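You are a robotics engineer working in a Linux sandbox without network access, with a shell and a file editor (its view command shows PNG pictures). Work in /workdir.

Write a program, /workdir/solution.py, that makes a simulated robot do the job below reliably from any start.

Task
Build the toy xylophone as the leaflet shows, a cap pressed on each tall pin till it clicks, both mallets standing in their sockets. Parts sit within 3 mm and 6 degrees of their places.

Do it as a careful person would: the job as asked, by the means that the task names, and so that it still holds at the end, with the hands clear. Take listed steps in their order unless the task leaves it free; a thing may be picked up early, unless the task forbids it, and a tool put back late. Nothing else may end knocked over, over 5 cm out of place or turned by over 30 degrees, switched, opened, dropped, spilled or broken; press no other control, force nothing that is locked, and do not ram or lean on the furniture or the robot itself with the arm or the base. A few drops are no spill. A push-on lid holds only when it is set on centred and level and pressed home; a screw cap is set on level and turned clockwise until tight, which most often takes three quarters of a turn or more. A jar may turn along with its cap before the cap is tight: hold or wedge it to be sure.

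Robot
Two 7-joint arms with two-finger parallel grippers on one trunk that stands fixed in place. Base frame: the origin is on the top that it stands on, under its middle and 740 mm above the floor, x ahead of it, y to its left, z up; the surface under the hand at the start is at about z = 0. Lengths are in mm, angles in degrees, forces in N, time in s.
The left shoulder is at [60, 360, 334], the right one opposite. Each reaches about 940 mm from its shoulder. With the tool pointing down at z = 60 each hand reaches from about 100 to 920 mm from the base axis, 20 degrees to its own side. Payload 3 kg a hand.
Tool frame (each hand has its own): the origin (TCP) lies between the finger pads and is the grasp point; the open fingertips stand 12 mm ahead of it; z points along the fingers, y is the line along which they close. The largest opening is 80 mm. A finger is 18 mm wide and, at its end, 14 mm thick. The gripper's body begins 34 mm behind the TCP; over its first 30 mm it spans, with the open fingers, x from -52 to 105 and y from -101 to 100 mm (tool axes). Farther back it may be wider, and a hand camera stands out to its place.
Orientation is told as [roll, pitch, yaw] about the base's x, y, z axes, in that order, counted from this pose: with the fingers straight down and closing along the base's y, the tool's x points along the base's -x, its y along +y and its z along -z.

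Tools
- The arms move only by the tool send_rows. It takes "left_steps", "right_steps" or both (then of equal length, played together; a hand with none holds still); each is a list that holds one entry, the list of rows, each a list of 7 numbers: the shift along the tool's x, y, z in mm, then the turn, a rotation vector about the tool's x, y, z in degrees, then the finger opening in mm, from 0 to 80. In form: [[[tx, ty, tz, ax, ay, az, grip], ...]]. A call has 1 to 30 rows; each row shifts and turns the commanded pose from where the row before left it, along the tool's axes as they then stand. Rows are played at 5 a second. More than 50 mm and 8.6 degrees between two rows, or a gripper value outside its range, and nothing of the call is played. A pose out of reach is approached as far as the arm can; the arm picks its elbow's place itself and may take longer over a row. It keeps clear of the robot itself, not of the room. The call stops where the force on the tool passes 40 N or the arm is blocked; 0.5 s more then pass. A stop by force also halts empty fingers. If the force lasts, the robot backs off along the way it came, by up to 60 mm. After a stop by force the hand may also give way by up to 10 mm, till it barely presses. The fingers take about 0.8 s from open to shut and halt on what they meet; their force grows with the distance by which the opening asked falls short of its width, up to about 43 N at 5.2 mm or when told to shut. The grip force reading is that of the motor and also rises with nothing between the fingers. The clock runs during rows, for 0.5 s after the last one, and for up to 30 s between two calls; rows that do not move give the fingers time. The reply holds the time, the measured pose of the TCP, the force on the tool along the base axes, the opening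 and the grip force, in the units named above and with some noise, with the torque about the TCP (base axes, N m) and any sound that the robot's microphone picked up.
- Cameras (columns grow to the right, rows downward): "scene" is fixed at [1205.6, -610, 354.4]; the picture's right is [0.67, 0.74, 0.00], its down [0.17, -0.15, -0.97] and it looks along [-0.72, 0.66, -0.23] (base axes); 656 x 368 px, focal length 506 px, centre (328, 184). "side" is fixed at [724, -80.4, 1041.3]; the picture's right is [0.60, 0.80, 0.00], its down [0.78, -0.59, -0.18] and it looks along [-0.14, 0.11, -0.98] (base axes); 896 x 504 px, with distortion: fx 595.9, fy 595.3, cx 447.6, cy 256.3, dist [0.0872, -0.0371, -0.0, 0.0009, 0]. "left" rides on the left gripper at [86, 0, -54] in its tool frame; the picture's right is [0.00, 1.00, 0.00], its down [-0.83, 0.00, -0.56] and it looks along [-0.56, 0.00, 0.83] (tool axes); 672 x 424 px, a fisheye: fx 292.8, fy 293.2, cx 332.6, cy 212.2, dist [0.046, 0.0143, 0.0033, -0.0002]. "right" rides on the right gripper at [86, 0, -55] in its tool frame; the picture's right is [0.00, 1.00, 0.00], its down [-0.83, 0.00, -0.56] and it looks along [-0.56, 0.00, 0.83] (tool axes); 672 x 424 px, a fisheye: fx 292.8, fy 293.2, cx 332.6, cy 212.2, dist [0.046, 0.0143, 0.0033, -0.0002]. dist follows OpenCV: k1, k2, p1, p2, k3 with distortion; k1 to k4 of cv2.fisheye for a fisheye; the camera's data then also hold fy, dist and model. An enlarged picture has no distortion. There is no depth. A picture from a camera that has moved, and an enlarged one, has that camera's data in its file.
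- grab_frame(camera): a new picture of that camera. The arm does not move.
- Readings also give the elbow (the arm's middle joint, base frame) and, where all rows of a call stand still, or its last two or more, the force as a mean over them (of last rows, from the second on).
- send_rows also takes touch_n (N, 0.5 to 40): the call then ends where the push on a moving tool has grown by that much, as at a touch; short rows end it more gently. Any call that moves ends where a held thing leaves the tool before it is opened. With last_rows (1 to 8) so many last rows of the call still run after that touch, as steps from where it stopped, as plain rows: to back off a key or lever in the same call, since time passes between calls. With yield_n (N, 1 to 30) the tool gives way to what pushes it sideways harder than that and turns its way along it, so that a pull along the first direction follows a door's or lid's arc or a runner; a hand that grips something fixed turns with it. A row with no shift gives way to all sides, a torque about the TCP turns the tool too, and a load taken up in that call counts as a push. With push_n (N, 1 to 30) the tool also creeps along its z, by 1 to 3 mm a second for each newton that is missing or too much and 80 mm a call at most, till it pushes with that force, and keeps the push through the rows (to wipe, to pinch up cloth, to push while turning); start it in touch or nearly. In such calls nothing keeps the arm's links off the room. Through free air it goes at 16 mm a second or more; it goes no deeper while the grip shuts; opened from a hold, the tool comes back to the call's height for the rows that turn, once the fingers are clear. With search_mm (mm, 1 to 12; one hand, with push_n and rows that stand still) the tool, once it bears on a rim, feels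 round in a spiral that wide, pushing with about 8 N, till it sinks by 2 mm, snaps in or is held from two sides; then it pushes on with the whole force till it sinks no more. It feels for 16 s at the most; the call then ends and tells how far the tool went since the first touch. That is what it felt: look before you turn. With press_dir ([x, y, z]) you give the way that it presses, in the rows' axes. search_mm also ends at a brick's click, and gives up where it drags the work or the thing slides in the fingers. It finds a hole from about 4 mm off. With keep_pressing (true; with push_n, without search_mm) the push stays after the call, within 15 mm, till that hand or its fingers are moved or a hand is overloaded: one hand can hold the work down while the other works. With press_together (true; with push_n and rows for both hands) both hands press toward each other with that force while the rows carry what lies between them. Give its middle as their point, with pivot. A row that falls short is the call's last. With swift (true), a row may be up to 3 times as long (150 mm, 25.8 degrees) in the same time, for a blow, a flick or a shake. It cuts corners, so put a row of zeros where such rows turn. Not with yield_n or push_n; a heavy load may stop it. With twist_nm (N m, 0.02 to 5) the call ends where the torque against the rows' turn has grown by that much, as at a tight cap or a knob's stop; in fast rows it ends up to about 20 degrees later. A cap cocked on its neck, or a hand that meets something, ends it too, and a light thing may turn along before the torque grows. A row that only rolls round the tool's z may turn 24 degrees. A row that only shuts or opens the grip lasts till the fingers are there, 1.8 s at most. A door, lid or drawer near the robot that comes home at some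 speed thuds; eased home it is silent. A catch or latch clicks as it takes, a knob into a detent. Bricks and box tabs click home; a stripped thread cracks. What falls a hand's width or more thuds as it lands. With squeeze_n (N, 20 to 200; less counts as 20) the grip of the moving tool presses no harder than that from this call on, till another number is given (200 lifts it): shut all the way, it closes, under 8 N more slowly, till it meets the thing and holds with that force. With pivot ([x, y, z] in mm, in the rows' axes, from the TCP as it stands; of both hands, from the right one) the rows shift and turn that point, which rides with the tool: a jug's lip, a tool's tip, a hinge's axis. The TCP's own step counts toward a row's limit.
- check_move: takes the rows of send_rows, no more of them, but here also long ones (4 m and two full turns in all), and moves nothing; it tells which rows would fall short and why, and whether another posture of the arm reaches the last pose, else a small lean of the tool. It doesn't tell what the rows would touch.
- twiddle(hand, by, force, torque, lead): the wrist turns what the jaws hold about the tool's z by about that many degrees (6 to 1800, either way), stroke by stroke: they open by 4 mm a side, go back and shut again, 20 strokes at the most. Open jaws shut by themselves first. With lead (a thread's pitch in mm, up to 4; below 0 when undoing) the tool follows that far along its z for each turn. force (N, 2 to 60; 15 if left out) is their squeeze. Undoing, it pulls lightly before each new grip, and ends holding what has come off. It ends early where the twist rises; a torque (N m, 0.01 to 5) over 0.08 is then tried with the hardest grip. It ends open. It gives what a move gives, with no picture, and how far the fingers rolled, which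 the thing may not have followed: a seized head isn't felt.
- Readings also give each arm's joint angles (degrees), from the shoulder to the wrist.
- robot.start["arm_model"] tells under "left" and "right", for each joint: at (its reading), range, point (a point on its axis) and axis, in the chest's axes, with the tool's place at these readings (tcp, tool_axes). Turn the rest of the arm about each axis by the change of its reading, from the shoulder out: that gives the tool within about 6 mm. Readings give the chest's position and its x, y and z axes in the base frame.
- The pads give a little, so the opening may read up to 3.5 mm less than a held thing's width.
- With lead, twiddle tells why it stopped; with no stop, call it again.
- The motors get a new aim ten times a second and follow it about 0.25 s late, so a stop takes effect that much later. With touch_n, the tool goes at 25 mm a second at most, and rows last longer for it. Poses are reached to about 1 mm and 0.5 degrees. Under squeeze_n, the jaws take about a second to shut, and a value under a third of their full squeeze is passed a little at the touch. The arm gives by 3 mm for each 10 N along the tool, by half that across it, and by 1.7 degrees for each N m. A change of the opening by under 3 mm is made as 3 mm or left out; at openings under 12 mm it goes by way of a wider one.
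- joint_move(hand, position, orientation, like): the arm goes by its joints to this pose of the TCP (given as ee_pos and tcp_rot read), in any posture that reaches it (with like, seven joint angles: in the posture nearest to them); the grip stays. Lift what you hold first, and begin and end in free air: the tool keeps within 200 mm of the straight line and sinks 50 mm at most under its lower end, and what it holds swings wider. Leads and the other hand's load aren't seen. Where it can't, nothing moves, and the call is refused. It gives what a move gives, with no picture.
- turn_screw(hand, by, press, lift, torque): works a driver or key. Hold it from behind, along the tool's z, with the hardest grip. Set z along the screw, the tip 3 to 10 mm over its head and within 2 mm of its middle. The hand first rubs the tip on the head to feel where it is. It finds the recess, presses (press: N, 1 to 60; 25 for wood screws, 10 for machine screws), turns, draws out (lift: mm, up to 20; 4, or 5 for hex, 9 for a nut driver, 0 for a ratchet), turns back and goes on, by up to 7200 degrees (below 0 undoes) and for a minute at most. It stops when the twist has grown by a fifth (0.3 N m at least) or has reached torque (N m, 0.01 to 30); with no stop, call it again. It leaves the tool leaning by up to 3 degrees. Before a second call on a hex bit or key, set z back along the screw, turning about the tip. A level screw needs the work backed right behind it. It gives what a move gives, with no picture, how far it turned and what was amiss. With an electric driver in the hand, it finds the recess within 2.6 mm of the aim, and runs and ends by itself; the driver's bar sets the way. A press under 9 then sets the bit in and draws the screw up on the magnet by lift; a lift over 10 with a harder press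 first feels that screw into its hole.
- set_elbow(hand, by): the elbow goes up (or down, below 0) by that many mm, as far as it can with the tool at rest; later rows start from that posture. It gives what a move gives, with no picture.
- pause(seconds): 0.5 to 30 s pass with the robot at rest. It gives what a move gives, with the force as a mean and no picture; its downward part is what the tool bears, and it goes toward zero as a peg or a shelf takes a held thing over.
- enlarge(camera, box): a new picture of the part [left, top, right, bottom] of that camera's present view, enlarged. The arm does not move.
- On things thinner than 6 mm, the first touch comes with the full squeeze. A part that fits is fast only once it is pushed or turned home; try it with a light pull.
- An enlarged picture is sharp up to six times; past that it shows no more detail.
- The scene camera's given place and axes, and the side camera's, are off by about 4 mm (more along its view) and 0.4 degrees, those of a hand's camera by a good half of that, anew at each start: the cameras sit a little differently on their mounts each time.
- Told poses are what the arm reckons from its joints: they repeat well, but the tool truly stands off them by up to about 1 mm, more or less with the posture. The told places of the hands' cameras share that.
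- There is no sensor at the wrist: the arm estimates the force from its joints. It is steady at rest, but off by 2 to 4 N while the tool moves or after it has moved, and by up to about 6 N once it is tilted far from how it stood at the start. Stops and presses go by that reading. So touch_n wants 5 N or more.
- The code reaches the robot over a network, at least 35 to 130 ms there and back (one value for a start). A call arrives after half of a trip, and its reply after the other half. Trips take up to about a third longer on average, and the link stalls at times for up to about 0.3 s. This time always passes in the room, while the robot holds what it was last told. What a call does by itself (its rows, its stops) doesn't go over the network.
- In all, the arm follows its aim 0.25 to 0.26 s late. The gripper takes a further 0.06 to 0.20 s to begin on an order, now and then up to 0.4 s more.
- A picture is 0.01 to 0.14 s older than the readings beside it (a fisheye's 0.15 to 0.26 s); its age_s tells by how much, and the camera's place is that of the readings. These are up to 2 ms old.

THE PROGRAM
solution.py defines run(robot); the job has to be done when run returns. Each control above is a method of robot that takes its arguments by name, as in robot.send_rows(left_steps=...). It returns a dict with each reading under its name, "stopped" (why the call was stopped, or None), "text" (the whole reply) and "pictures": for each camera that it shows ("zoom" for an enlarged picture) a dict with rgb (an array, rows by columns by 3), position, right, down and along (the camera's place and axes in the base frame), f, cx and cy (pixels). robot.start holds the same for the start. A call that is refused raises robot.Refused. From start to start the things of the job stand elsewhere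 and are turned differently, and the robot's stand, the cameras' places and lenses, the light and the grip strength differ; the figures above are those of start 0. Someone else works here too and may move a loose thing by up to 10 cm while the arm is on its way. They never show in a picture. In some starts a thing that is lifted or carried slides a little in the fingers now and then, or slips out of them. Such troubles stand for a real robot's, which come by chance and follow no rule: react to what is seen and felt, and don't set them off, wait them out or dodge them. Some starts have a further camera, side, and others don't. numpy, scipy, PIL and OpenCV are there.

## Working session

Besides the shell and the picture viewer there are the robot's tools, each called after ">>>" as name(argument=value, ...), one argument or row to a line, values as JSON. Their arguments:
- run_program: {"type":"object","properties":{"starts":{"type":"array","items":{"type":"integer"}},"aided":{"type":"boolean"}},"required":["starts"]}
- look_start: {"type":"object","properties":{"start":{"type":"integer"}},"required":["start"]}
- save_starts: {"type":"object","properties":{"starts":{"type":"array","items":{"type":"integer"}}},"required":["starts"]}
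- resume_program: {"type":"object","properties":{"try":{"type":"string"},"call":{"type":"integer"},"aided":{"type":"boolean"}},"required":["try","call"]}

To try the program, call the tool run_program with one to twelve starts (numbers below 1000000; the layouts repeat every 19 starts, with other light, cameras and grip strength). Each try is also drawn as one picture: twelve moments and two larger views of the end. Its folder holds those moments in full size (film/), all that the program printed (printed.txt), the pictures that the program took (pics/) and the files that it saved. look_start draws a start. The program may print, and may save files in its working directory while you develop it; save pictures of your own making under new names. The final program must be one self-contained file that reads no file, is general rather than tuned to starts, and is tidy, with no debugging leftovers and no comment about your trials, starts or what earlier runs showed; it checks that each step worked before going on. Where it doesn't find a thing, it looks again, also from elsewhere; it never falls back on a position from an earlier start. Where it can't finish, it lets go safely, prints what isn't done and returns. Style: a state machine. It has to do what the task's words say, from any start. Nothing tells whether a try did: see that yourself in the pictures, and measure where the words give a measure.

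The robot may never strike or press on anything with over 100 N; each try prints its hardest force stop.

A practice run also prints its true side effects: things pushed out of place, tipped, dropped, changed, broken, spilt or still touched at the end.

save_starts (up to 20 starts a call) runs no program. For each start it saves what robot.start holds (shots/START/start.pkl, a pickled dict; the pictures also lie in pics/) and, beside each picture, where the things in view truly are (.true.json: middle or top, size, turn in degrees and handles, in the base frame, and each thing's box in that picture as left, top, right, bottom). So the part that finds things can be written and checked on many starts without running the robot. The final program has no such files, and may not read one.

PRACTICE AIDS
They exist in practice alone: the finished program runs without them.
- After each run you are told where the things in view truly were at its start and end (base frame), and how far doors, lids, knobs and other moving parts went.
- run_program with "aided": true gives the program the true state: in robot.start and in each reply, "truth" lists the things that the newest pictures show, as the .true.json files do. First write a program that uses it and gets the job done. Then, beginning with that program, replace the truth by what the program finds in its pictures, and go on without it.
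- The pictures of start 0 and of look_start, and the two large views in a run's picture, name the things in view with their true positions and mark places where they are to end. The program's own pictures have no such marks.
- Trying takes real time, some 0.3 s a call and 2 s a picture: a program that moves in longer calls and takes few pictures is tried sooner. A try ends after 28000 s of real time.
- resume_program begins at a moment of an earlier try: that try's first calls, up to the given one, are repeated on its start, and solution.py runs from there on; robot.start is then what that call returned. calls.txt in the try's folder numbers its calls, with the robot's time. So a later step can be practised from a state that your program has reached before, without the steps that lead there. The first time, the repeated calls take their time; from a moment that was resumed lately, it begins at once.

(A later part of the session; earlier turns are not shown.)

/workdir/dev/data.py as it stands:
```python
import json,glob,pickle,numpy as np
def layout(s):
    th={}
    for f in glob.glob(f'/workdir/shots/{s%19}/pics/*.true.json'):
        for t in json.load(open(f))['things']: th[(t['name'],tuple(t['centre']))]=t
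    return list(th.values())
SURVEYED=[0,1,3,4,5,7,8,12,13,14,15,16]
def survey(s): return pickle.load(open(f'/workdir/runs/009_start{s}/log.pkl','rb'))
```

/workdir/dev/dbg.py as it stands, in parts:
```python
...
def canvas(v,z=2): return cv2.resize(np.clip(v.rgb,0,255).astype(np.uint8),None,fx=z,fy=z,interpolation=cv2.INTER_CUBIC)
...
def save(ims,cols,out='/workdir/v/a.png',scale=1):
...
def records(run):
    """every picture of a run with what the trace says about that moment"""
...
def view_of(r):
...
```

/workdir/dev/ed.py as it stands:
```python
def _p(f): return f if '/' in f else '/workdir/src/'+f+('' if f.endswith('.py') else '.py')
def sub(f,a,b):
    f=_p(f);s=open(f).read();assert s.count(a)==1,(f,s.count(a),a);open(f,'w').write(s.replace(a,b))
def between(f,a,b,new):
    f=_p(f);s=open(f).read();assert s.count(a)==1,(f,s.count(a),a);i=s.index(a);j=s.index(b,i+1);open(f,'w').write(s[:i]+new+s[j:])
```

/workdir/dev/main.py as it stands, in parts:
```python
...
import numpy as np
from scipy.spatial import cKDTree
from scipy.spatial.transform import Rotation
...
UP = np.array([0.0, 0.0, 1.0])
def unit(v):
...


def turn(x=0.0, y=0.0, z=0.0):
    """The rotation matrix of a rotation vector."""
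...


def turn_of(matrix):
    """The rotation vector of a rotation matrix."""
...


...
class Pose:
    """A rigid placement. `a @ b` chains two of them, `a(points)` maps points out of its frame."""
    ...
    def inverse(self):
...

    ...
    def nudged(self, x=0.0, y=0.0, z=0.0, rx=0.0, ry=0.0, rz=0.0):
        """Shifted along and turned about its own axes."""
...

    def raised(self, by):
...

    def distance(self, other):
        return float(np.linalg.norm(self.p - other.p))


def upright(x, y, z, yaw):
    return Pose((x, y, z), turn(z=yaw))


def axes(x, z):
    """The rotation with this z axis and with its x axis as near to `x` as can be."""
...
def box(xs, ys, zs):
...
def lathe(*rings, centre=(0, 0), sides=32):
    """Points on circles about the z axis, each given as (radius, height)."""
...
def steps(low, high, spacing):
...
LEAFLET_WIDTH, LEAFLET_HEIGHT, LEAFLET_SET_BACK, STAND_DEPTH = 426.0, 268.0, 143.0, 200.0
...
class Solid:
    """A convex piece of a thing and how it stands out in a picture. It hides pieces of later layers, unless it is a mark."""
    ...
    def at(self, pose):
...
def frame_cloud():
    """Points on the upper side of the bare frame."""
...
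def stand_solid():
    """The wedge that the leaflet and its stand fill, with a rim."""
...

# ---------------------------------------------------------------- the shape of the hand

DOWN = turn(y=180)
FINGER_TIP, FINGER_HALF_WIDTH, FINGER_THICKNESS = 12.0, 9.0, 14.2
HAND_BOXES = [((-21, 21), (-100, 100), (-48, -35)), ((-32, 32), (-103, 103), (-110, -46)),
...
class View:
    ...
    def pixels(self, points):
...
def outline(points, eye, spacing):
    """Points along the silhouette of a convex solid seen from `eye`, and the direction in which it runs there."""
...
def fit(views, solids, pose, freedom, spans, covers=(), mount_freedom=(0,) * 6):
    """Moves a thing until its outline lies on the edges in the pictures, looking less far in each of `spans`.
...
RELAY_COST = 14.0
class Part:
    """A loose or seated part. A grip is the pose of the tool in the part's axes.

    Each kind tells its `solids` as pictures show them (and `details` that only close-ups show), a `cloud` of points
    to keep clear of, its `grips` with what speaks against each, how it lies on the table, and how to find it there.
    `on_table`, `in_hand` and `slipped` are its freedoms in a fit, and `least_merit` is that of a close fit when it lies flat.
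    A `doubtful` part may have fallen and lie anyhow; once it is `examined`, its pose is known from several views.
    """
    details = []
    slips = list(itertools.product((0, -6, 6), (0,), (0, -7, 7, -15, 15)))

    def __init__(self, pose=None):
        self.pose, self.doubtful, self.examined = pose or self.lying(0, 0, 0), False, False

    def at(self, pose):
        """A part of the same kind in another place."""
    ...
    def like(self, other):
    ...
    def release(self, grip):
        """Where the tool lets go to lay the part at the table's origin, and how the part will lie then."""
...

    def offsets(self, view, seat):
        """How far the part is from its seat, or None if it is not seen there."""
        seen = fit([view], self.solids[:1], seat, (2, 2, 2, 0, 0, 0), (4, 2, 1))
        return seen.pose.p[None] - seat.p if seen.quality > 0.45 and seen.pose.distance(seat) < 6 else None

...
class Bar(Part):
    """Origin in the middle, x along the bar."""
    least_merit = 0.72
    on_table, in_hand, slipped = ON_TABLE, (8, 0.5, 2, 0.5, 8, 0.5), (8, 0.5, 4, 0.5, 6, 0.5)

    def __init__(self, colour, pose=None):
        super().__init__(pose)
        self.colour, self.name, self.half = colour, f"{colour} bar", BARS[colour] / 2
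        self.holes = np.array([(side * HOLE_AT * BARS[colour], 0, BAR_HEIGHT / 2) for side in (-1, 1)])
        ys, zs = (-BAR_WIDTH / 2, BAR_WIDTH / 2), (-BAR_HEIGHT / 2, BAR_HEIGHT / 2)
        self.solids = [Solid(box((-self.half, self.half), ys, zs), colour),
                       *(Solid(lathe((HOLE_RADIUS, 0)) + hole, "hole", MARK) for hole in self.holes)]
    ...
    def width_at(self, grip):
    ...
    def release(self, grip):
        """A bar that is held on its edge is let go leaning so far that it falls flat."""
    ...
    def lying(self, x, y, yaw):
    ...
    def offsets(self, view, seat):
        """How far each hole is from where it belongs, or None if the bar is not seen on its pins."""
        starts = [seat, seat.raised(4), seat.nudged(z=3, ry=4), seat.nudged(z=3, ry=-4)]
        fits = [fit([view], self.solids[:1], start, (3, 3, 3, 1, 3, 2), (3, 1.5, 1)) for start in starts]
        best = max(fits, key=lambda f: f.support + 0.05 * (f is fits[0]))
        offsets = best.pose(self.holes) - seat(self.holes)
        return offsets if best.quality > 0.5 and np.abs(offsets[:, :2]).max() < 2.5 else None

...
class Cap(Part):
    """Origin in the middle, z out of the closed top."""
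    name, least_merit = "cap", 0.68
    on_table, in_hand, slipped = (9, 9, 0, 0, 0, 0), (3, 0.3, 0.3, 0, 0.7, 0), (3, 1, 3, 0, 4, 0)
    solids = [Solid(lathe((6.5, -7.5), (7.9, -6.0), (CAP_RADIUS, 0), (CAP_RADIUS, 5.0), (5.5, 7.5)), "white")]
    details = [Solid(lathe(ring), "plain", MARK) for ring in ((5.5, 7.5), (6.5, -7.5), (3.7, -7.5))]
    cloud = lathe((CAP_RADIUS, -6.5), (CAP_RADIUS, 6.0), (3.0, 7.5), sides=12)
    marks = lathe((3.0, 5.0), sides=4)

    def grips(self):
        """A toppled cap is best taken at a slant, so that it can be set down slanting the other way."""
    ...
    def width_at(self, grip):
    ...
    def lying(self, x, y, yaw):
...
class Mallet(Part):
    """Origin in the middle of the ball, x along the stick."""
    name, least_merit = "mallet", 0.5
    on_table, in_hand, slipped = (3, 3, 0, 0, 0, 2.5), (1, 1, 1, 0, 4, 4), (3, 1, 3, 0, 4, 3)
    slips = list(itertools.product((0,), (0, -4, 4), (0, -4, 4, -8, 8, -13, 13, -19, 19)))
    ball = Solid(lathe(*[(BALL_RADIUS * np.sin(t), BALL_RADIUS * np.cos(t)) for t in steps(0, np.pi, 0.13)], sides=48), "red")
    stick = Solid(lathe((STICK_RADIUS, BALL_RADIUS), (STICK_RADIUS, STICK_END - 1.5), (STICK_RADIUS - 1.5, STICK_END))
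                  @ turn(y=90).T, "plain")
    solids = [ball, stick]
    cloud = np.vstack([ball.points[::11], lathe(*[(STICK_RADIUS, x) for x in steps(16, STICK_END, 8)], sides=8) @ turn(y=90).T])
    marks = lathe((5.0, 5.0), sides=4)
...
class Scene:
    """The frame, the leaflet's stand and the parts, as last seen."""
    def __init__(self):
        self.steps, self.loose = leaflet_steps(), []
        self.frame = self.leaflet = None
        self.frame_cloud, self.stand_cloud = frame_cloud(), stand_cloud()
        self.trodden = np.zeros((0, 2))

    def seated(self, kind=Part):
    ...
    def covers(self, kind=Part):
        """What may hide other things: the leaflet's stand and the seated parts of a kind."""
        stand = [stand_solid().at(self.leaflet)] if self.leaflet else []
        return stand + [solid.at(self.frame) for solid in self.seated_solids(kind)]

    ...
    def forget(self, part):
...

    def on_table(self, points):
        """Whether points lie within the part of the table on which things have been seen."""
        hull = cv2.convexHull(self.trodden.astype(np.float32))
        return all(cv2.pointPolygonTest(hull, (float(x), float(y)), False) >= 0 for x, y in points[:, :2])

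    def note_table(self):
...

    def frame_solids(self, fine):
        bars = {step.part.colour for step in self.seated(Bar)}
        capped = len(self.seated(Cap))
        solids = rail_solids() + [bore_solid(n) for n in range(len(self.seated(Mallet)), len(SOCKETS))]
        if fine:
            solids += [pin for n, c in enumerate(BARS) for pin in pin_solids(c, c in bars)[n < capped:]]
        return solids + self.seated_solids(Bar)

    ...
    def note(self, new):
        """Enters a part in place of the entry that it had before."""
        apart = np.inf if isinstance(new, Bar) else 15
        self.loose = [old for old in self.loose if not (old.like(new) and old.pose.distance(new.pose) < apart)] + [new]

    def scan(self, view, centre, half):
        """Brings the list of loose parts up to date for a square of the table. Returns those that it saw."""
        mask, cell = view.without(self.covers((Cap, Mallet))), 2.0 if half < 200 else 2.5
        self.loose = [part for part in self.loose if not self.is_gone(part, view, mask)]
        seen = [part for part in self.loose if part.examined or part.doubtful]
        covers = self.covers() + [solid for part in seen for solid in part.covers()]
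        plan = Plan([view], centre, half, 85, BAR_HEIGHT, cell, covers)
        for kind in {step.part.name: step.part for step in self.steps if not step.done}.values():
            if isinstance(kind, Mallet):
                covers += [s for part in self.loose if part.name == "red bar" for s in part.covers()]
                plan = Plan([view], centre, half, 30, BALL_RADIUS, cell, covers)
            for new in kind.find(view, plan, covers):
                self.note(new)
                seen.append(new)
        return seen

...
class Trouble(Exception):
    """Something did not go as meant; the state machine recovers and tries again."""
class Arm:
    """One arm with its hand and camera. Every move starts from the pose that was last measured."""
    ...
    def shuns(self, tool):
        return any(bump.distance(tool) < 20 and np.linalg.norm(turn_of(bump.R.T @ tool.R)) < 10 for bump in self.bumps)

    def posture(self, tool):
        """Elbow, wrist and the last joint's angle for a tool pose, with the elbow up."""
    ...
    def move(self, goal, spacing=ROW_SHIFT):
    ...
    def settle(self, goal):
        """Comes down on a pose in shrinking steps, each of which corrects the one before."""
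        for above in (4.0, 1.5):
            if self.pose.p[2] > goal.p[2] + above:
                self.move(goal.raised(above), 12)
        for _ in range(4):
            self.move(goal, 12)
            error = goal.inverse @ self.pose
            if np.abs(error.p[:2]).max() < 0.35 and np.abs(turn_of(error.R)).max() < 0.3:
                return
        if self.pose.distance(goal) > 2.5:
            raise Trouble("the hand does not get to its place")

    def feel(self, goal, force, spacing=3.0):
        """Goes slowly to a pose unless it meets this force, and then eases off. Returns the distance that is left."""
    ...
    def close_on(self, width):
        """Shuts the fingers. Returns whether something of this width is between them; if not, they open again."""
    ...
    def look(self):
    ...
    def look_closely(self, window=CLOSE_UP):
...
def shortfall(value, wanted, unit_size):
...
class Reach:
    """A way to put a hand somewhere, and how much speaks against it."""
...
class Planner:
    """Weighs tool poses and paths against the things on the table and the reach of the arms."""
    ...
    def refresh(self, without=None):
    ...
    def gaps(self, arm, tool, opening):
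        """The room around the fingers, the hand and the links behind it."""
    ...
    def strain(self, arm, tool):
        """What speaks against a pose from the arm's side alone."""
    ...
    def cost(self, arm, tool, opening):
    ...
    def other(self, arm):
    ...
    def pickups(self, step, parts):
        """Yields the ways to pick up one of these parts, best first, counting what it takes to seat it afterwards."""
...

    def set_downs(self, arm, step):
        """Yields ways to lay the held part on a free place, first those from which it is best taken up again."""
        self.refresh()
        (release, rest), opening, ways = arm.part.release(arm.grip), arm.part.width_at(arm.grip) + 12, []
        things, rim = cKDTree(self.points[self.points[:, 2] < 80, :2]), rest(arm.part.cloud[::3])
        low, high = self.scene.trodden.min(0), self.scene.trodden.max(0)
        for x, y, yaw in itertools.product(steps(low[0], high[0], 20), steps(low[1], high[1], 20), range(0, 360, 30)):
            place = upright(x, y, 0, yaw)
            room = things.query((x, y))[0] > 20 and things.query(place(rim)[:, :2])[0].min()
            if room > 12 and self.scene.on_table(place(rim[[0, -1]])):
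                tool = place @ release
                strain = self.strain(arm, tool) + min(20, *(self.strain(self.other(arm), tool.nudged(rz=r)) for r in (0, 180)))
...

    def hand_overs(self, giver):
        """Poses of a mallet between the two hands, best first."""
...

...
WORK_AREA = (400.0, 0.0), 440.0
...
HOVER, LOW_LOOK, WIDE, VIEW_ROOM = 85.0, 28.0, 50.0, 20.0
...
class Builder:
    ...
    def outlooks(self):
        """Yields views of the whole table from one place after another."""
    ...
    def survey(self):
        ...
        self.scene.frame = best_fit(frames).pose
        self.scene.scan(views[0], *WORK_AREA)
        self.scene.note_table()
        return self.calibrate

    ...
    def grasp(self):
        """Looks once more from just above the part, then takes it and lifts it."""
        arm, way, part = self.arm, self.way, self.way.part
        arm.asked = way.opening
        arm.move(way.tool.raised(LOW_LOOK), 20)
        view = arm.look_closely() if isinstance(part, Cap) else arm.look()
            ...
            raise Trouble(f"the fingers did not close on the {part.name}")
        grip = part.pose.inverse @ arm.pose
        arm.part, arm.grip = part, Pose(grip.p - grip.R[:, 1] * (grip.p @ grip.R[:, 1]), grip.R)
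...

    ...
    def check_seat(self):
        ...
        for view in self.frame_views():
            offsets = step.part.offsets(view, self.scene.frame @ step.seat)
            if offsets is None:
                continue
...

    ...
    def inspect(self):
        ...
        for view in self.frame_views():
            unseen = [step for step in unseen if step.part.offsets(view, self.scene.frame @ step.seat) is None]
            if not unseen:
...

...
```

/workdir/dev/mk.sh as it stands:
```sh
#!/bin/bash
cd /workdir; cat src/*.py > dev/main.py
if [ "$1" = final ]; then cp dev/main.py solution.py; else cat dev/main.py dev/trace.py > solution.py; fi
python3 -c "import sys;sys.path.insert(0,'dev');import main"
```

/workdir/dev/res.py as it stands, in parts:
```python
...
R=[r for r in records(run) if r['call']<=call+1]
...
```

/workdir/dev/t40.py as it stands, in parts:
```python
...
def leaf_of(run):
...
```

```bash
cd /workdir; python3 dev/show.py 029_start2 'TROUBLE there is no place' 0 48 2; tail -22 runs/029_start2/trace.txt | cut -c1-200; grep "    frame" runs/029_start2/trace.txt | tail -1
```

```text
STATE choose the orange bar on its pins right t=152 cpu=15
way right cost 2.0 [527.1,-297.4,52.7] y176.8 t2.1 open 31.0 grip [-0.4,0.0,10.0] y-180.0 t0.1
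STATE search_fallen the orange bar on its pins right t=152 cpu=15
#125 r 22 [527.4,-297.9,220.2] [0.1,0.0,-52.4] w 79.9 F [-0.1,0.0,-0.8]
#126 #128 r 8 [527.5,-297.9,220.3] [0.2,0.1,-2.6] w 79.9 F [0.4,-2.1,-0.9]
#129 #131 r 8 [527.4,-298.2,220.4] [-0.2,0.1,47.7] w 79.9 F [1.5,0.4,0.5]
#132 #134 r 8 [527.4,-298.3,220.2] [-0.2,0.1,97.6] w 79.9 F [-0.3,0.1,-1.6]
#135 fit track_frame [532.4,-206.1,0.0] y86.6 t0.0 d [-0.22,0.12,0.0] [0.0,0.0,-0.0] n760 s0.84 f0.86 b0.76
LOOSE [('[529.1,-264.1,42.6] y22.9 t52.7',[-0.3,0.74,0.61],'D')] 1
STATE choose the orange bar on its pins right t=166 cpu=25
way right cost 2.0 [527.1,-297.4,52.7] y176.8 t2.1 open 31.0 grip [-0.4,0.0,10.0] y-180.0 t0.1
STATE examine the orange bar on its pins right t=166 cpu=25
#137 r 20 [529.2,-263.6,178.1] [0.0,0.1,-48.8] w 79.9 F [-0.4,-0.5,-2.2]
#138 #140 r 8 [529.2,-264.5,177.3] [0.1,0.2,1.7] w 79.9 F [0.1,0.0,-1.0]
#141 #143 r 8 [527.9,-263.8,177.1] [-0.2,-0.1,51.4] w 79.9 F [0.3,0.3,-1.2]
#144 #146 r 8 [529.7,-264.3,177.7] [-0.2,0.0,101.6] w 79.9 F [-0.1,-0.6,-1.2]
#147 LOOSE [('[529.3,-264.1,42.1] y22.8 t52.7',[-0.3,0.74,0.61],'E')] 1
STATE choose the orange bar on its pins right t=188 cpu=32
#149 r 17 [510.8,-283.6,141.6] [37.8,-7.0,16.6] w 50.2 F [-0.1,-1.0,0.4]
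way right cost 22.3 [510.4,-283.4,56.0] y-163.2 t38.3 open 18.0 grip [-25.0,-17.2,0.0] y170.0 t90.0
STATE aim the orange bar on its pins right t=199 cpu=32
#150 #152 r 2 [509.6,-283.0,140.5] [37.4,-7.5,16.7] w 50.2 F [-0.8,0.6,0.2]
way right cost 22.0 [510.4,-283.4,56.0] y-163.2 t38.3 open 18.0 grip [-25.0,-17.2,0.0] y170.0 t90.0
STATE grasp the orange bar on its pins right t=201 cpu=33
#153 r 4 [511.0,-283.6,84.2] [37.4,-7.5,17.2] w 18.2 F [1.3,0.5,-0.1]
#154 fit grasp [529.4,-264.3,42.8] y22.8 t52.7 d [0.05,-0.62,0.26] [0.0,0.0,0.0] n101 s0.97 f1.00 b0.98
#155 r 2 [510.1,-282.9,74.6] [37.9,-7.8,16.6] w 18.2 F [1.1,-1.2,0.6]
#156 r 2 [511.0,-283.5,72.5] [37.4,-7.5,16.7] w 18.2 F [0.5,-0.9,0.1]
#157 r 2 [510.6,-284.3,70.7] [37.9,-7.4,16.7] w 18.2 F [0.6,0.8,0.9]
#158 r 2 [510.0,-282.9,70.7] [37.9,-7.4,16.7] w 18.2 F [-0.2,1.0,1.0]
#159 r 2 [511.1,-283.5,70.5] [37.2,-7.5,16.7] w 18.2 F [-0.4,-0.3,0.2]
#160 r 2 [510.1,-282.9,70.4] [37.9,-7.4,16.7] w 18.2 F [-0.9,-0.1,-0.2]
#161 r 5 {'touch_n': 7} -> [510.9,-284.0,56.7] [37.6,-7.8,16.8] w 18.2 F [1.1,-1.3,0.7]
#162 r 2 [510.8,-284.0,57.1] [37.7,-7.7,16.7] w 8.9 F [0.4,-0.1,2.7]
#163 r 3 [510.5,-284.2,71.6] [37.6,-7.8,16.8] w 8.6 F [-0.6,0.1,0.3]
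#164 r 3 [510.7,-284.6,126.9] [37.6,-7.8,16.8] w 8.6 F [1.8,-0.7,-1.3]
STATE deliver the orange bar on its pins right t=214 cpu=33
STATE set_down the orange bar on its pins right t=214 cpu=33
TROUBLE there is no place to set the orange bar down
STATE recover the orange bar on its pins right t=214 cpu=33
STATE deliver the orange bar on its pins right t=214 cpu=33
STATE set_down the orange bar on its pins right t=214 cpu=35
TROUBLE there is no place to set the orange bar down
STATE recover the orange bar on its pins right t=214 cpu=35
STATE deliver the orange bar on its pins right t=214 cpu=35
STATE set_down the orange bar on its pins right t=214 cpu=35
TROUBLE there is no place to set the orange bar down
STATE recover the orange bar on its pins right t=214 cpu=35
STATE deliver the orange bar on its pins right t=214 cpu=35
STATE set_down the orange bar on its pins right t=214 cpu=35
TROUBLE there is no place to set the orange bar down
STATE recover the orange bar on its pins right t=214 cpu=35
STATE deliver the orange bar on its pins right t=214 cpu=35
STATE set_down the orange bar on its pins right t=214 cpu=35
TROUBLE there is no place to set the orange bar down
STATE finish the orange bar on its pins right t=214 cpu=35
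  #165 send r 26 {'touch_n': 7} -> [510.9, -285.2, 58.6] [37.6, -7.8, 16.8] w 8.6 F [2.1, 0.5, 2.7] q [-17, 23, 17, 137, 54, 40, -68] stopped in row 16 (right hand): the force on the tool changed by a
  #166 send r 2  -> [510.8, -285.2, 58.5] [37.6, -7.8, 16.8] w 20.5 F [1.4, 0.7, 0.7] q [-17, 23, 17, 137, 54, 40, -68]  
  #167 send r 3  -> [510.3, -285.3, 72.9] [37.6, -7.8, 16.8] w 20.5 F [1.9, 1.8, -0.3] q [-17, 21, 17, 138, 53, 42, -67]  
  #168 send r 3  -> [510.3, -285.1, 143.4] [37.6, -7.8, 16.8] w 20.5 F [0.9, 0.3, 0.0] q [-18, 10, 17, 140, 50, 49, -60]  
  #170 send r 13  -> [381.5, -620.0, 450.4] [-0.1, 0.0, -29.8] w 79.9 F [0.6, -0.1, -0.7] q [-43, -27, 3, 128, 1, 78, -10]  
  #172 send l 2  -> [380.4, 620.4, 449.6] [0.2, 0.2, 30.0] w 79.9 F [1.7, 1.1, -0.8] q [-21, -28, -15, 128, -7, 79, -2]  
END real 277 cpu 36 done 1 troubles 13
    frame [533.1, -206.2, 0.0] y86.7 t0.0 leaflet [320.6, -135.1, 0.0] y-0.8 t0.0 [('red bar', [451.0, 144.0]), ('orange bar', [451.0, 103.0]), ('green bar', [467.0, 21.0]), ('teal bar', [656.0, 242.0]), ('blue bar', [598.0, 198.0]), ('purple bar', [597.0, 149.0]), ('pink bar', [586.0, 105.0]), ('cap', [632.0, -2.0]), ('cap', [636.0, 75.0]), ('cap', [605.0, 38.0]), ('cap', [672.0, 66.0]), ('cap', [589.0, -8.0]), ('cap', [678.0, -44.0]), ('cap', [678.0, 17.0]), ('cap', [380.0, -39.0]), ('mallet', [385.0, 251.0]), ('mallet', [391.0, 184.0])]
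```

View /workdir/runs/029_start2/film.png

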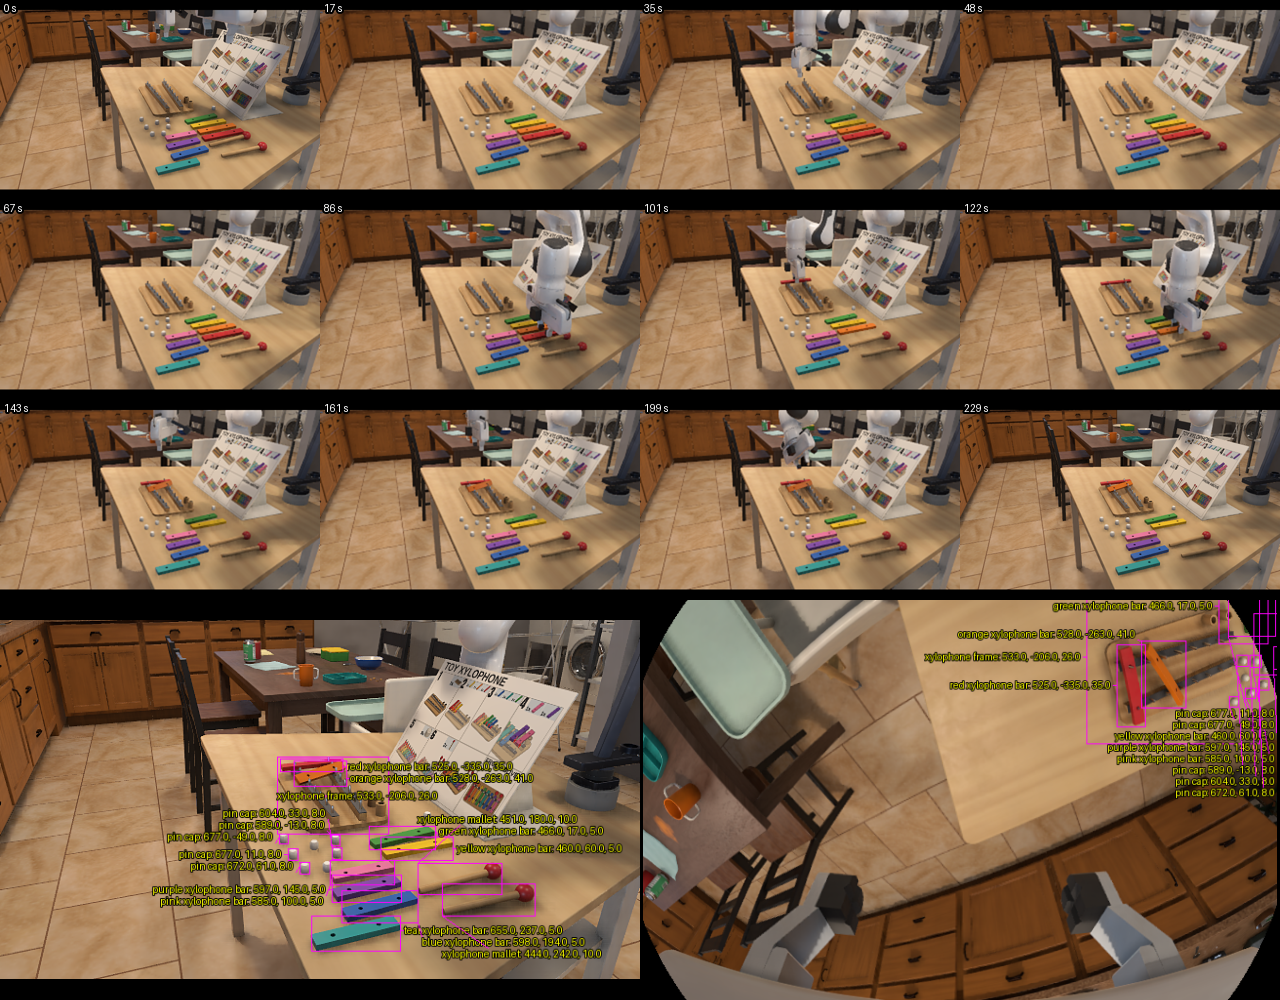

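```bash
cd /workdir/dev; cat > t43.py <<'E'
from t40 import *
from data import layout
import types
def world(s,leaf,gone=()):
    sc=Scene();sc.leaflet=leaf
    for t in layout(s):
        x,y,z=t['centre'];yaw=t['yaw']
        if 'frame' in t['name']: sc.frame=upright(x,y,0,yaw)
        elif 'bar' in t['name']: sc.loose.append(Bar(t['name'].split()[0],upright(x,y,5,yaw+90)))
        elif 'cap' in t['name']: sc.loose.append(Cap(upright(x,y,7.5,0)))
        elif 'mallet' in t['name']:
            d=turn(z=yaw+90)[:,0];m=Mallet();sc.loose.append(m.at(m.lying(x-60*d[0],y-60*d[1],yaw+90)))
    rob=types.SimpleNamespace(start=S);arms=[Arm(rob,n,None) for n in('left','right')]
    for a in arms:a.pose=a.park
    pl=Planner(sc,arms);sc.note_table()
    sc.loose=[p for p in sc.loose if p.name not in gone]
    return sc,arms,pl
if __name__=='__main__':
    sc,arms,pl=world(2,leaf_of('029_start2'),('red bar','orange bar'));sc.steps[0].done=True
    print([(p.name,p.pose.p.round()) for p in sc.loose if p.name=='mallet'])
    arm=arms[1];arm.part=Bar('orange',Pose((529.3,-264.1,42.1),axes(turn(z=22.8)[:,0],(-.3,.74,.61))))
    arm.pose=Pose((510.8,-284,57.1),Rotation.from_euler('xyz',(37.7,-7.7,16.7),degrees=True).as_matrix()@DOWN);arm.grip=arm.part.pose.inverse@arm.pose
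    rel,rest=arm.part.release(arm.grip);print(rel.p,rel.R.round(2))
    for yaw in(0,180):
      for y in(110,120,130):
        tool=upright(450,y,0,yaw)@rel;pl.refresh();print(yaw,y,pl.strain(arm,tool),np.round(pl.gaps(arm,tool,22)),np.round(arm.posture(tool)[2]),pl.cost(arm,tool,22))
    t=time.time();print([(w.part.pose.p.round(),round(w.part.pose.yaw),round(w.cost)) for w in itertools.islice(pl.set_downs(arm,sc.steps[1]),5)],time.time()-t)
E
python3 t43.py
```

```text
[('mallet', array([391., 180.,  14.])), ('mallet', array([384., 246.,  14.]))]
[-24.76704244  -8.80400942  29.00407389] [[-0.99 -0.01  0.17]
 [ 0.07  0.88  0.46]
 [-0.15  0.47 -0.87]]
0 110 0.0 [ 7.  1. -1.] 29.0 inf
0 120 0.0 [ 7.  1. -3.] 30.0 inf
0 130 0.0 [ 8.  2. -4.] 32.0 inf
180 110 1.3637612356783368 [  8.   7. 101.] -126.0 1.6112010665625012
180 120 2.8647382444611473 [ 8.  1. 96.] -125.0 14.729936134583944
180 130 4.9314486512184 [ 4. -1. 90.] -125.0 24.801104758252915
[] 0.26740550994873047
```

```bash
cd /workdir; grep -n "DROP\|LOOSE\|TROUBLE\|thud\|STATE set_down" runs/029_start4/trace.txt | cut -c1-330 | head -60;  grep "    frame" runs/029_start4/trace.txt | tail -1 | cut -c1-120
```

```text
118:DROP orange bar [465.8, -146.5, 57.9] y31.5 t2.0
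120:TROUBLE the orange bar is no longer in the left hand
260:DROP teal bar [604.0, 120.6, 72.3] y133.6 t4.4
262:DROP tilted
263:  #200 send l 8  -> [612.8, 111.7, 129.6] [-51.3, 6.3, -47.3] w 0.0 F [1.9, 1.4, -1.6] q [7, 45, 7, 85, 33, 87, -44]  ['heard: thud, thud']
264:TROUBLE the teal bar is no longer in the left hand
289:    LOOSE [('[580.2, 108.8, 15.6] y133.3 t1.2', [0.02, 0.0, 1.0], 'D')] 1
301:    LOOSE [('[580.3, 108.5, 15.9] y133.4 t1.5', [0.02, 0.01, 1.0], 'E')] 1
388:DROP blue bar [544.0, -270.5, 59.7] y31.8 t2.1
390:DROP tilted
392:TROUBLE the blue bar is no longer in the right hand
434:TROUBLE the blue bar did not stay in its place
450:    LOOSE [('[556.8, -289.6, 35.0] y29.9 t5.3', [-0.04, 0.08, 1.0], 'D')] 1
462:    LOOSE [('[556.7, -289.7, 34.8] y29.9 t1.7', [-0.01, 0.03, 1.0], 'E')] 1
605:TROUBLE the pink bar stands on a pin
702:DROP cap [607.3, -9.8, 23.4] y-0.0 t0.0
704:TROUBLE the cap is no longer in the right hand
746:    LOOSE [('[-15.2, 42.4, 40.8] y106.5 t84.9', [0.54, -0.84, -0.09], 'D'), ('[35.8, 53.1, 25.5] y-108.9 t68.2', [-0.11, -0.92, 0.37], 'D')] 8
763:TROUBLE no cap is to be made out where one seemed to be
792:    LOOSE [('[49.0, 30.0, 50.2] y60.9 t80.0', [0.47, 0.87, 0.17], 'E')] 7
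1065:TROUBLE the cap does not lie between the fingers as it should
1094:TROUBLE no cap is to be made out where one seemed to be
1325:STATE set_down a cap on the purple bar's tall pin right t=981 cpu=141
1672:TROUBLE no hand gets at the cap
1735:    LOOSE [('[30.6, 49.8, 47.5] y174.8 t38.0', [0.28, 0.55, -0.79], 'D')] 1
1763:TROUBLE no cap is to be made out where one seemed to be
1890:    LOOSE [('[29.2, 49.1, 47.4] y175.5 t38.3', [0.24, 0.57, -0.78], 'D')] 1
1918:TROUBLE no cap is to be made out where one seemed to be
2036:    LOOSE [('[47.8, 53.0, 57.2] y175.2 t38.7', [0.25, 0.57, -0.78], 'D')] 1
2063:TROUBLE no cap is to be made out where one seemed to be
2183:    LOOSE [('[-11.7, 44.4, 23.5] y-101.0 t87.0', [0.14, -0.99, 0.05], 'D')] 1
2205:TROUBLE no cap is to be made out where one seemed to be
2309:    LOOSE [('[64.3, 54.2, 66.8] y175.7 t33.8', [0.51, 0.23, -0.83], 'D')] 1
2331:TROUBLE no cap is to be made out where one seemed to be
2450:    LOOSE [('[43.1, 56.5, 57.8] y174.6 t39.5', [0.28, 0.57, -0.77], 'D')] 1
2474:TROUBLE no cap is to be made out where one seemed to be
2587:    LOOSE [('[25.9, 47.8, 43.9] y175.3 t37.8', [0.25, 0.56, -0.79], 'D')] 1
2617:    LOOSE [('[43.8, 30.1, 52.7] y-145.2 t79.5', [-0.76, -0.63, 0.18], 'E')] 1
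2710:TROUBLE the cap does not lie between the fingers as it should
2738:TROUBLE no cap is to be made out where one seemed to be
2845:    LOOSE [('[-23.9, 37.1, 33.4] y105.1 t87.7', [0.5, -0.86, -0.04], 'D'), ('[29.5, 48.7, 19.6] y-110.1 t74.2', [-0.17, -0.95, 0.27], 'D')] 2
2863:TROUBLE no cap is to be made out where one seemed to be
2891:    LOOSE [('[48.9, 31.0, 54.4] y31.6 t84.5', [0.83, 0.55, 0.1], 'E')] 1
2914:TROUBLE the fingers did not close on the cap
2940:TROUBLE the fingers did not close on the cap
2993:TROUBLE the cap is not where it was
    frame [514.0, -225.4, 0.0] y-58.6 t0.0 leaflet [333.4, -165.3, 0.0] y-0.5 t0.0 [('red bar', [448.0, 143.0]), ('orang
```

```bash
cd /workdir/dev; cat > t44.py <<'E'
from t40 import *
run='029_start4';R=[r for r in records(run) if not r['zoom'] and r['state'] in('examine','search_fallen') and 'cap' in r['words']][8:20]
ims=[]
sol=[Solid(lathe((55,0),(55,105)),'plain')]+[Solid(lathe((80,0),(80,380),centre=(56,s*352)),'plain') for s in(-1,1)]
for r in [R[i] for i in(0,1,2,4,5,7)]:
    v=view_of(r);im=canvas(v,1)
    for s in sol+[stand_solid().at(leaf_of(run))]:
        for u in v.pixels(outline(s.points,v.camera.p,6)[0]): cv2.circle(im,tuple(u.astype(int).tolist()),1,(0,255,0),-1)
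    cv2.putText(im,str(r['call']),(10,30),0,1,(255,255,0),2);ims.append(im)
save(ims,2)
E
python3 t44.py
```

```text
(no output)
```

View /workdir/v/a.png

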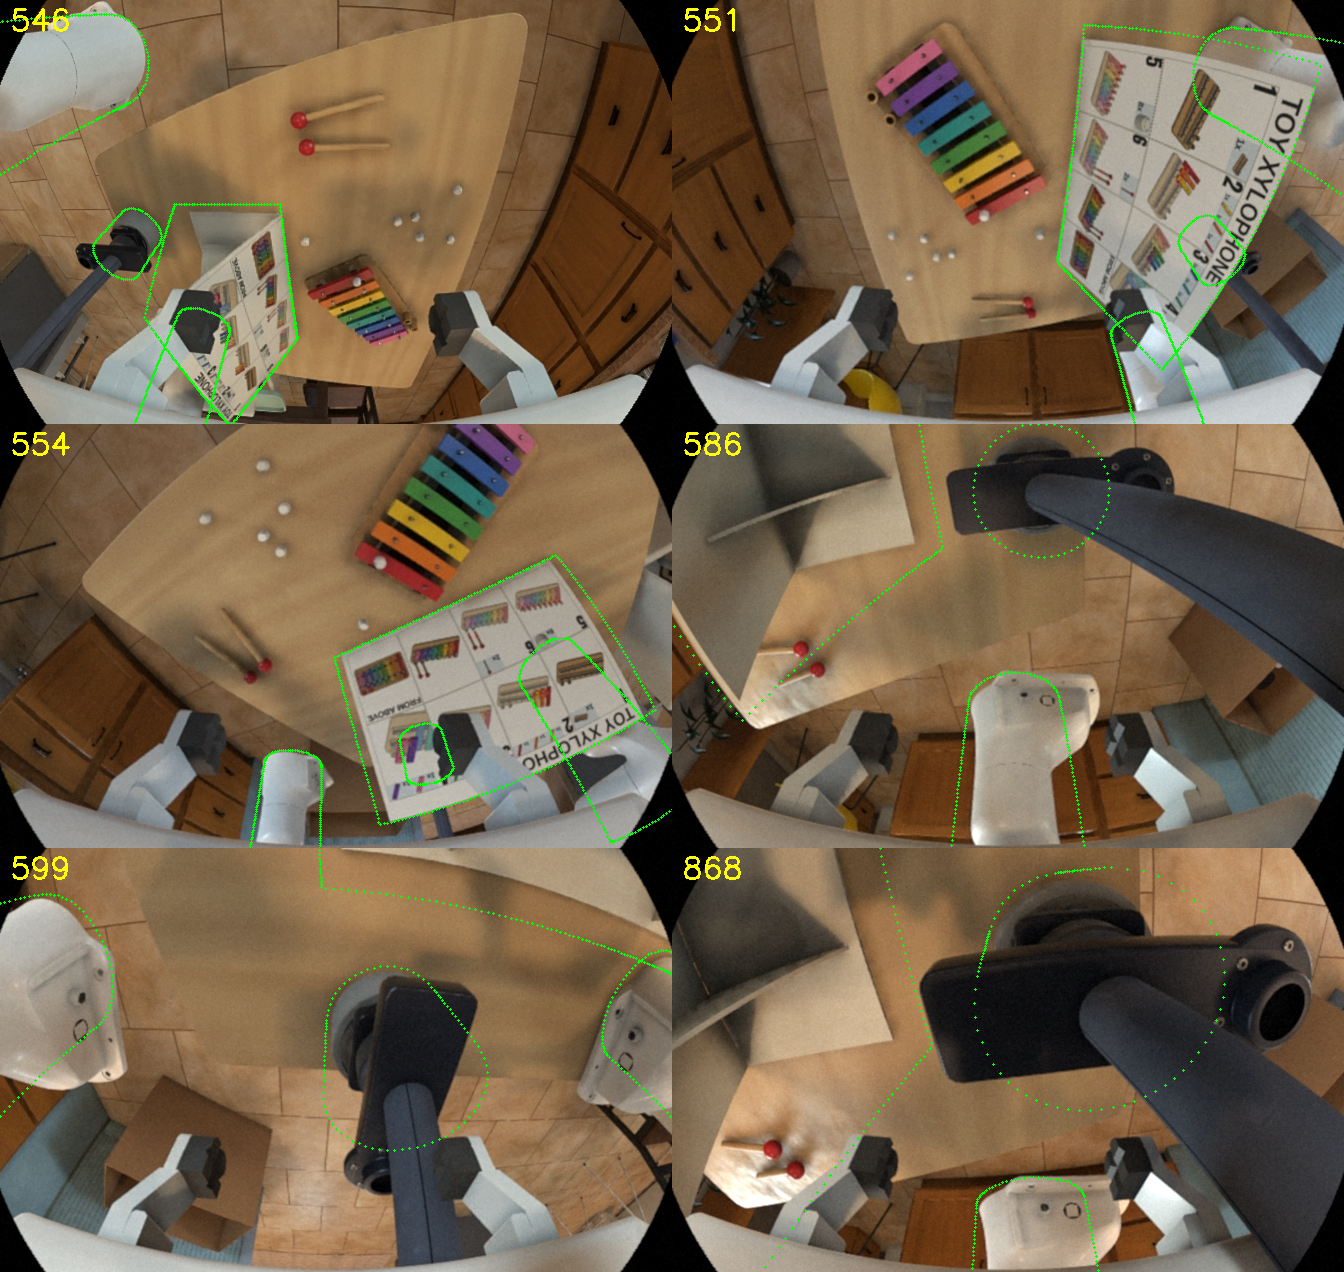

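```bash
cd /workdir/dev; cat > e.py <<'E'
from ed import *
sub('a_geometry','from scipy.spatial import cKDTree','from scipy.spatial import ConvexHull, cKDTree')
sub('a_geometry','''    def distance(self, other):''','''    def backed(self, by):
        """A tool pose drawn back as nearly upwards as can be without moving across its fingers."""
        return Pose(self.p + by * unit(UP - self.R[:, 1] * self.R[2, 1]), self.R)

    def distance(self, other):''')
sub('b_kit','''# ---------------------------------------------------------------- the shape of the hand

DOWN = turn(y=180)
''','''# ---------------------------------------------------------------- the shape of the robot

DOWN = turn(y=180)
ROBOT_FOOT = Solid(lathe((70, 0), (70, 70)), "grey")
''')
# scene
sub('e_scene','''        """What may hide other things: the leaflet's stand and the seated parts of a kind."""
        stand = [stand_solid().at(self.leaflet)] if self.leaflet else []
        return stand +''','''        """What may hide other things: the robot's foot, the leaflet's stand and the seated parts of a kind."""
        stand = [stand_solid().at(self.leaflet)] if self.leaflet else []
        return [ROBOT_FOOT] + stand +''')
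between('e_scene','    def on_table(self, points):','    def frame_solids','''    def note_table(self, points):
        """Widens the known part of the table by the place of something that lies on it."""
        points = np.vstack([self.table, points[:, :2]])
        self.table = points[ConvexHull(points).vertices]

    def beyond_table(self, points):
        """How far points lie outside the known part of the table."""
        sides = ConvexHull(self.table).equations
        return (points[..., :2] @ sides[:, :2].T + sides[:, 2]).max(-1)

''')
sub('e_scene','self.trodden = np.zeros((0, 2))','self.table = np.zeros((0, 2))')
sub('e_scene','''        apart = np.inf if isinstance(new, Bar) else 15
''','''        if isinstance(new, Cap) and self.beyond_table(new.pose.p) > 160:
            return
        apart = np.inf if isinstance(new, Bar) else 15
''')
sub('e_scene','''        """Enters a part in place of the entry that it had before."""''','''        """Enters a part in place of the entry that it had before. White spots far off the known table are no caps."""''')
sub('e_scene','''                self.note(new)
                seen.append(new)
''','''                if not isinstance(new, Cap):
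                    self.note_table(new.pose(new.cloud))
                self.note(new)
                seen.append(new)
''')
sub('h_builder','''        self.scene.scan(views[0], *WORK_AREA)
        self.scene.note_table()
''','''        self.scene.note_table(self.scene.frame(frame_cloud()))
        if self.scene.leaflet:
            self.scene.note_table(self.scene.leaflet(box((0,), (-LEAFLET_WIDTH / 2, LEAFLET_WIDTH / 2), (0,))))
        self.scene.scan(views[0], *WORK_AREA)
''')
between('g_plan','    def set_downs(self, arm, step):','    def hand_overs','''    def free_places(self, rim):
        """Places on the known table at which the points `rim` keep clear of all things, each with its room."""
        things, table, places = cKDTree(self.points[self.points[:, 2] < 80, :2]), self.scene.table, []
        spots = box(*(steps(low, high, 10) for low, high in zip(table.min(0), table.max(0))), (0,))
        spots = spots[things.query(spots[:, :2])[0] > 18]
        for yaw in range(0, 360, 15):
            points = (spots[:, None] + rim @ turn(z=yaw).T)[..., :2]
            rooms = things.query(points, distance_upper_bound=40)[0].min(1)
            free = (rooms > 10) & (self.scene.beyond_table(points).max(1) < 10)
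            places += [(upright(*spot, yaw), room) for spot, room in zip(spots[free], rooms[free])]
        return places[::len(places) // 2500 + 1]

    def set_downs(self, arm, step):
        """Yields ways to lay the held part on a free place, first those from which it is best taken up again."""
        self.refresh()
        (release, rest), opening, ways = arm.part.release(arm.grip), arm.part.width_at(arm.grip) + 12, []
        for place, room in self.free_places(rest(arm.part.cloud[::3])):
            tool = place @ release
            cost = self.cost(arm, tool, opening)
            if cost < 40:
                cost += min(20, *(self.strain(self.other(arm), tool.nudged(rz=r)) for r in (0, 180)))
                cost += shortfall(room, 35, 8) + arm.pose.distance(tool) / 200
                ways.append(Reach(cost, arm, tool, opening, arm.part.at(place @ rest)))
        ways, spares = sorted(ways, key=lambda way: way.cost), []
        while ways and len(spares) < 12:
            way, ways = ways[0], [other for other in ways if not other.tool.near(ways[0].tool, 25, 20)]
            onward = next(self.pickups(step, [way.part]), None)
            if onward and onward.cost < RELAY_COST:
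                yield way
            else:
                spares.append((onward.cost if onward else np.inf, len(spares), way))
        yield from (way for _, _, way in sorted(spares))

''')
sub('a_geometry','''        return float(np.linalg.norm(self.p - other.p))
''','''        return float(np.linalg.norm(self.p - other.p))

    def near(self, other, distance, angle):
        return self.distance(other) < distance and np.linalg.norm(turn_of(self.R.T @ other.R)) < angle
''')
sub('f_arm','any(bump.distance(tool) < 20 and np.linalg.norm(turn_of(bump.R.T @ tool.R)) < 10 for bump in self.bumps)','any(bump.near(tool, 20, 10) for bump in self.bumps)')
# seat checks
sub('d_parts','''    def offsets(self, view, seat):
        """How far the part is from its seat, or None if it is not seen there."""
        seen = fit([view], self.solids[:1], seat, (2, 2, 2, 0, 0, 0), (4, 2, 1))
        return seen.pose.p[None] - seat.p if seen.quality > 0.45 and''','''    def offsets(self, view, seat, least):
        """How far the part is from its seat, or None if no fit of the `least` quality shows it there."""
        seen = fit([view], self.solids[:1], seat, (2, 2, 2, 0, 0, 0), (4, 2, 1))
        return seen.pose.p[None] - seat.p if seen.quality > least and''')
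sub('d_parts','''    def offsets(self, view, seat):
        """How far each hole''','''    def offsets(self, view, seat, least):
        """How far each hole''')
sub('d_parts','return offsets if best.quality > 0.5 and np.abs','return offsets if best.quality > least and np.abs')
sub('h_builder','offsets = step.part.offsets(view, self.scene.frame @ step.seat)\n','offsets = step.part.offsets(view, self.scene.frame @ step.seat, step.part.least_seated)\n')
sub('h_builder','step.part.offsets(view, self.scene.frame @ step.seat) is None]','step.part.offsets(view, self.scene.frame @ step.seat, 0.5) is None]')
sub('d_parts','    least_merit = 0.72\n','    least_merit, least_seated = 0.72, 0.78\n')
sub('d_parts','name, least_merit = "cap", 0.68','name, least_merit, least_seated = "cap", 0.68, 0.45')
sub('d_parts','name, least_merit = "mallet", 0.5','name, least_merit, least_seated = "mallet", 0.5, 0.45')
sub('d_parts','''are its freedoms in a fit, and `least_merit` is that of a close fit when it lies flat.
''','''are its freedoms in a fit. `least_merit` is that of a close fit when it lies flat,
    and `least_seated` the quality of one when it has just been seated.
''')
between('h_builder','        arm.move(way.tool.raised(LOW_LOOK), 20)','        grip = part.pose.inverse @ arm.pose','''        arm.move(way.tool.backed(LOW_LOOK), 20)
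        view = arm.look_closely() if isinstance(part, Cap) else arm.look()
        freedom, spans = ((1.5, 1.5, 1.5, 0, 0, 0), (3, 1.5, 1)) if part.examined else (part.on_table, (5, 3, 1.5, 1))
        seen = fit([view], part.solids + part.details, part.pose, freedom, spans)
        part.doubtful = True
        if seen.merit < (0.4 if part.examined else part.least_merit):
            raise Trouble(f"the {part.name} does not lie between the fingers as it should")
        sight = seen.pose.p - view.camera.p
        seen.pose.p += sight * (part.pose.p[2] - seen.pose.p[2]) / sight[2]
        tool, part.pose = seen.pose @ part.pose.inverse @ way.tool, seen.pose
        for shift in (0, 1, -1):
            arm.settle(tool.nudged(y=shift).backed(14))
            if arm.feel(tool.nudged(y=shift), 7) < 2.5:
                break
        else:
            raise Trouble(f"a finger touched something beside the {part.name}")
        if not arm.close_on(part.width_at(way.grip)):
            raise Trouble(f"the fingers did not close on the {part.name}")
''')
sub('h_builder','''        """Looks once more from just above the part, then takes it and lifts it."""''','''        """Looks once more from just above the part, then takes it and lifts it. If that fails, the part is in doubt."""''')
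sub('f_arm','self.move(goal.raised(above), 12)','self.move(goal.backed(above), 12)')
E
python3 e.py && ./mk.sh && grep -n "trodden\|on_table(" ../src/*.py res.py t43.py
```

```text
res.py:20:    sc.scan(next(b.outlooks()),*WORK_AREA);sc.note_table();sc.trodden=np.vstack([sc.trodden,[(380,260),(690,260),(690,0)]])
```

```bash
cd /workdir/dev; python3 - <<'E'
from ed import *
sub('./res.py',"sc.scan(next(b.outlooks()),*WORK_AREA);sc.note_table();sc.trodden=np.vstack([sc.trodden,[(380,260),(690,260),(690,0)]])","sc.note_table(sc.frame(frame_cloud()));sc.note_table(np.array([(380,260),(690,260),(690,0)]));sc.scan(next(b.outlooks()),*WORK_AREA)")
sub('./t43.py',"pl=Planner(sc,arms);sc.note_table()","pl=Planner(sc,arms);sc.note_table(sc.frame(frame_cloud()));sc.note_table(leaf(box((0,),(-213,213),(0,))));[sc.note_table(p.pose(p.cloud)) for p in sc.loose if p.name!='cap']")
E
cat >> t43.py <<'E'
    for s,run in((3,'020_start3'),(8,'020_start8'),(16,'020_start16'),(18,'020_start18'),(7,'022_start45')):
      for k in(0,4,8,16):
        sc,arms,pl=world(s,leaf_of(run))
        for st in sc.steps[:k]: st.done=True;sc.loose=[p for p in sc.loose if not p.like(st.part)]
        st=sc.steps[k];parts=[p for p in sc.loose if p.like(st.part)]
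        if not parts: print(s,k,'none');continue
        t=time.time();w=next(pl.pickups(st,parts),None);t1=time.time()-t
        if not w: print(s,k,'NO WAY');continue
        arm=w.arm;arm.part,arm.grip,arm.pose=w.part,w.grip,w.tool.raised(70);sc.forget(w.part)
        t=time.time();d=next(pl.set_downs(arm,st),None)
        print(s,k,arm.name,round(w.cost),'%.1fs'%t1,d and (d.part.pose.p.round(),round(d.part.pose.yaw),round(d.cost)),'%.1fs'%(time.time()-t))
E
python3 t43.py
```

```text
[('mallet', array([391., 180.,  14.])), ('mallet', array([384., 246.,  14.]))]
[-24.76704244  -8.80400942  29.00407389] [[-0.99 -0.01  0.17]
 [ 0.07  0.88  0.46]
 [-0.15  0.47 -0.87]]
0 110 0.0 [ 7.  1. -1.] 29.0 inf
0 120 0.0 [ 7.  1. -3.] 30.0 inf
0 130 0.0 [ 8.  2. -4.] 32.0 inf
180 110 1.3637612356783368 [  8.   7. 101.] -126.0 1.6112010665625012
180 120 2.8647382444611473 [ 8.  1. 96.] -125.0 14.729936134583944
180 130 4.9314486512184 [ 4. -1. 90.] -125.0 24.801104758252915
[(array([407., 111.,   5.]), 180, 3), (array([437., 111.,   5.]), 180, 5), (array([387., -38.,   5.]), 120, 6), (array([397., 131.,   5.]), 150, 9), (array([447., 111.,   5.]), 15, 12)] 4.599676847457886
3 0 right 10 0.5s (array([438., 127.,   5.]), 15, 1) 2.3s
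3 4 right 25 0.1s (array([210.,  88.,   5.]), 0, 1) 2.7s
3 8 left 3 5.5s (array([389., 206.,   7.]), -165, 0) 3.5s
3 16 right 7 0.4s (array([151.,  29.,  14.]), 30, 1) 4.2s
8 0 right 10 0.5s (array([ 482., -233.,    5.]), 150, 4) 2.7s
8 4 right 3 0.3s (array([272.,  84.,   5.]), 150, 1) 3.3s
8 8 left 3 6.6s (array([362., 204.,   8.]), -30, 0) 3.8s
8 16 right 7 0.5s (array([322.,  94.,  14.]), 180, 1) 5.1s
16 0 right 6 0.5s (array([279.,  12.,   5.]), 45, 6) 1.9s
16 4 right 13 0.1s (array([230., 111.,   5.]), 0, 1) 3.2s
16 8 left 3 5.5s (array([417., 161.,   8.]), -135, 0) 3.4s
16 16 right 6 0.4s (array([141.,  91.,  14.]), -15, 1) 4.1s
18 0 right 10 0.5s (array([275.,  12.,   5.]), 45, 1) 3.3s
18 4 right 6 0.2s (array([255., 102.,   5.]), 0, 1) 3.3s
18 8 left 3 5.1s (array([415., 191.,   8.]), 30, 0) 3.5s
18 16 right 7 0.4s (array([265.,  52.,  14.]), 180, 1) 4.9s
7 0 right 6 0.5s (array([307., 119.,   5.]), 105, 9) 2.4s
7 4 right 16 0.1s (array([238., 109.,   5.]), 15, 1) 3.2s
7 8 left 3 5.5s (array([397., 218.,   7.]), -165, 0) 3.4s
7 16 right 7 0.4s (array([287.,  70.,  14.]), 180, 1) 4.9s
```

```bash
cd /workdir/dev; sed -i 's/beyond_table(points).max(1) < 10)/beyond_table(points).max(1) < 0)/' ../src/g_plan.py; ./mk.sh; (cat drop.py; echo "SEED=3;CHANCE=dict(Bar=.35,Cap=.3,Mallet=.5)") >> ../solution.py
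```

```text
(no output)
```

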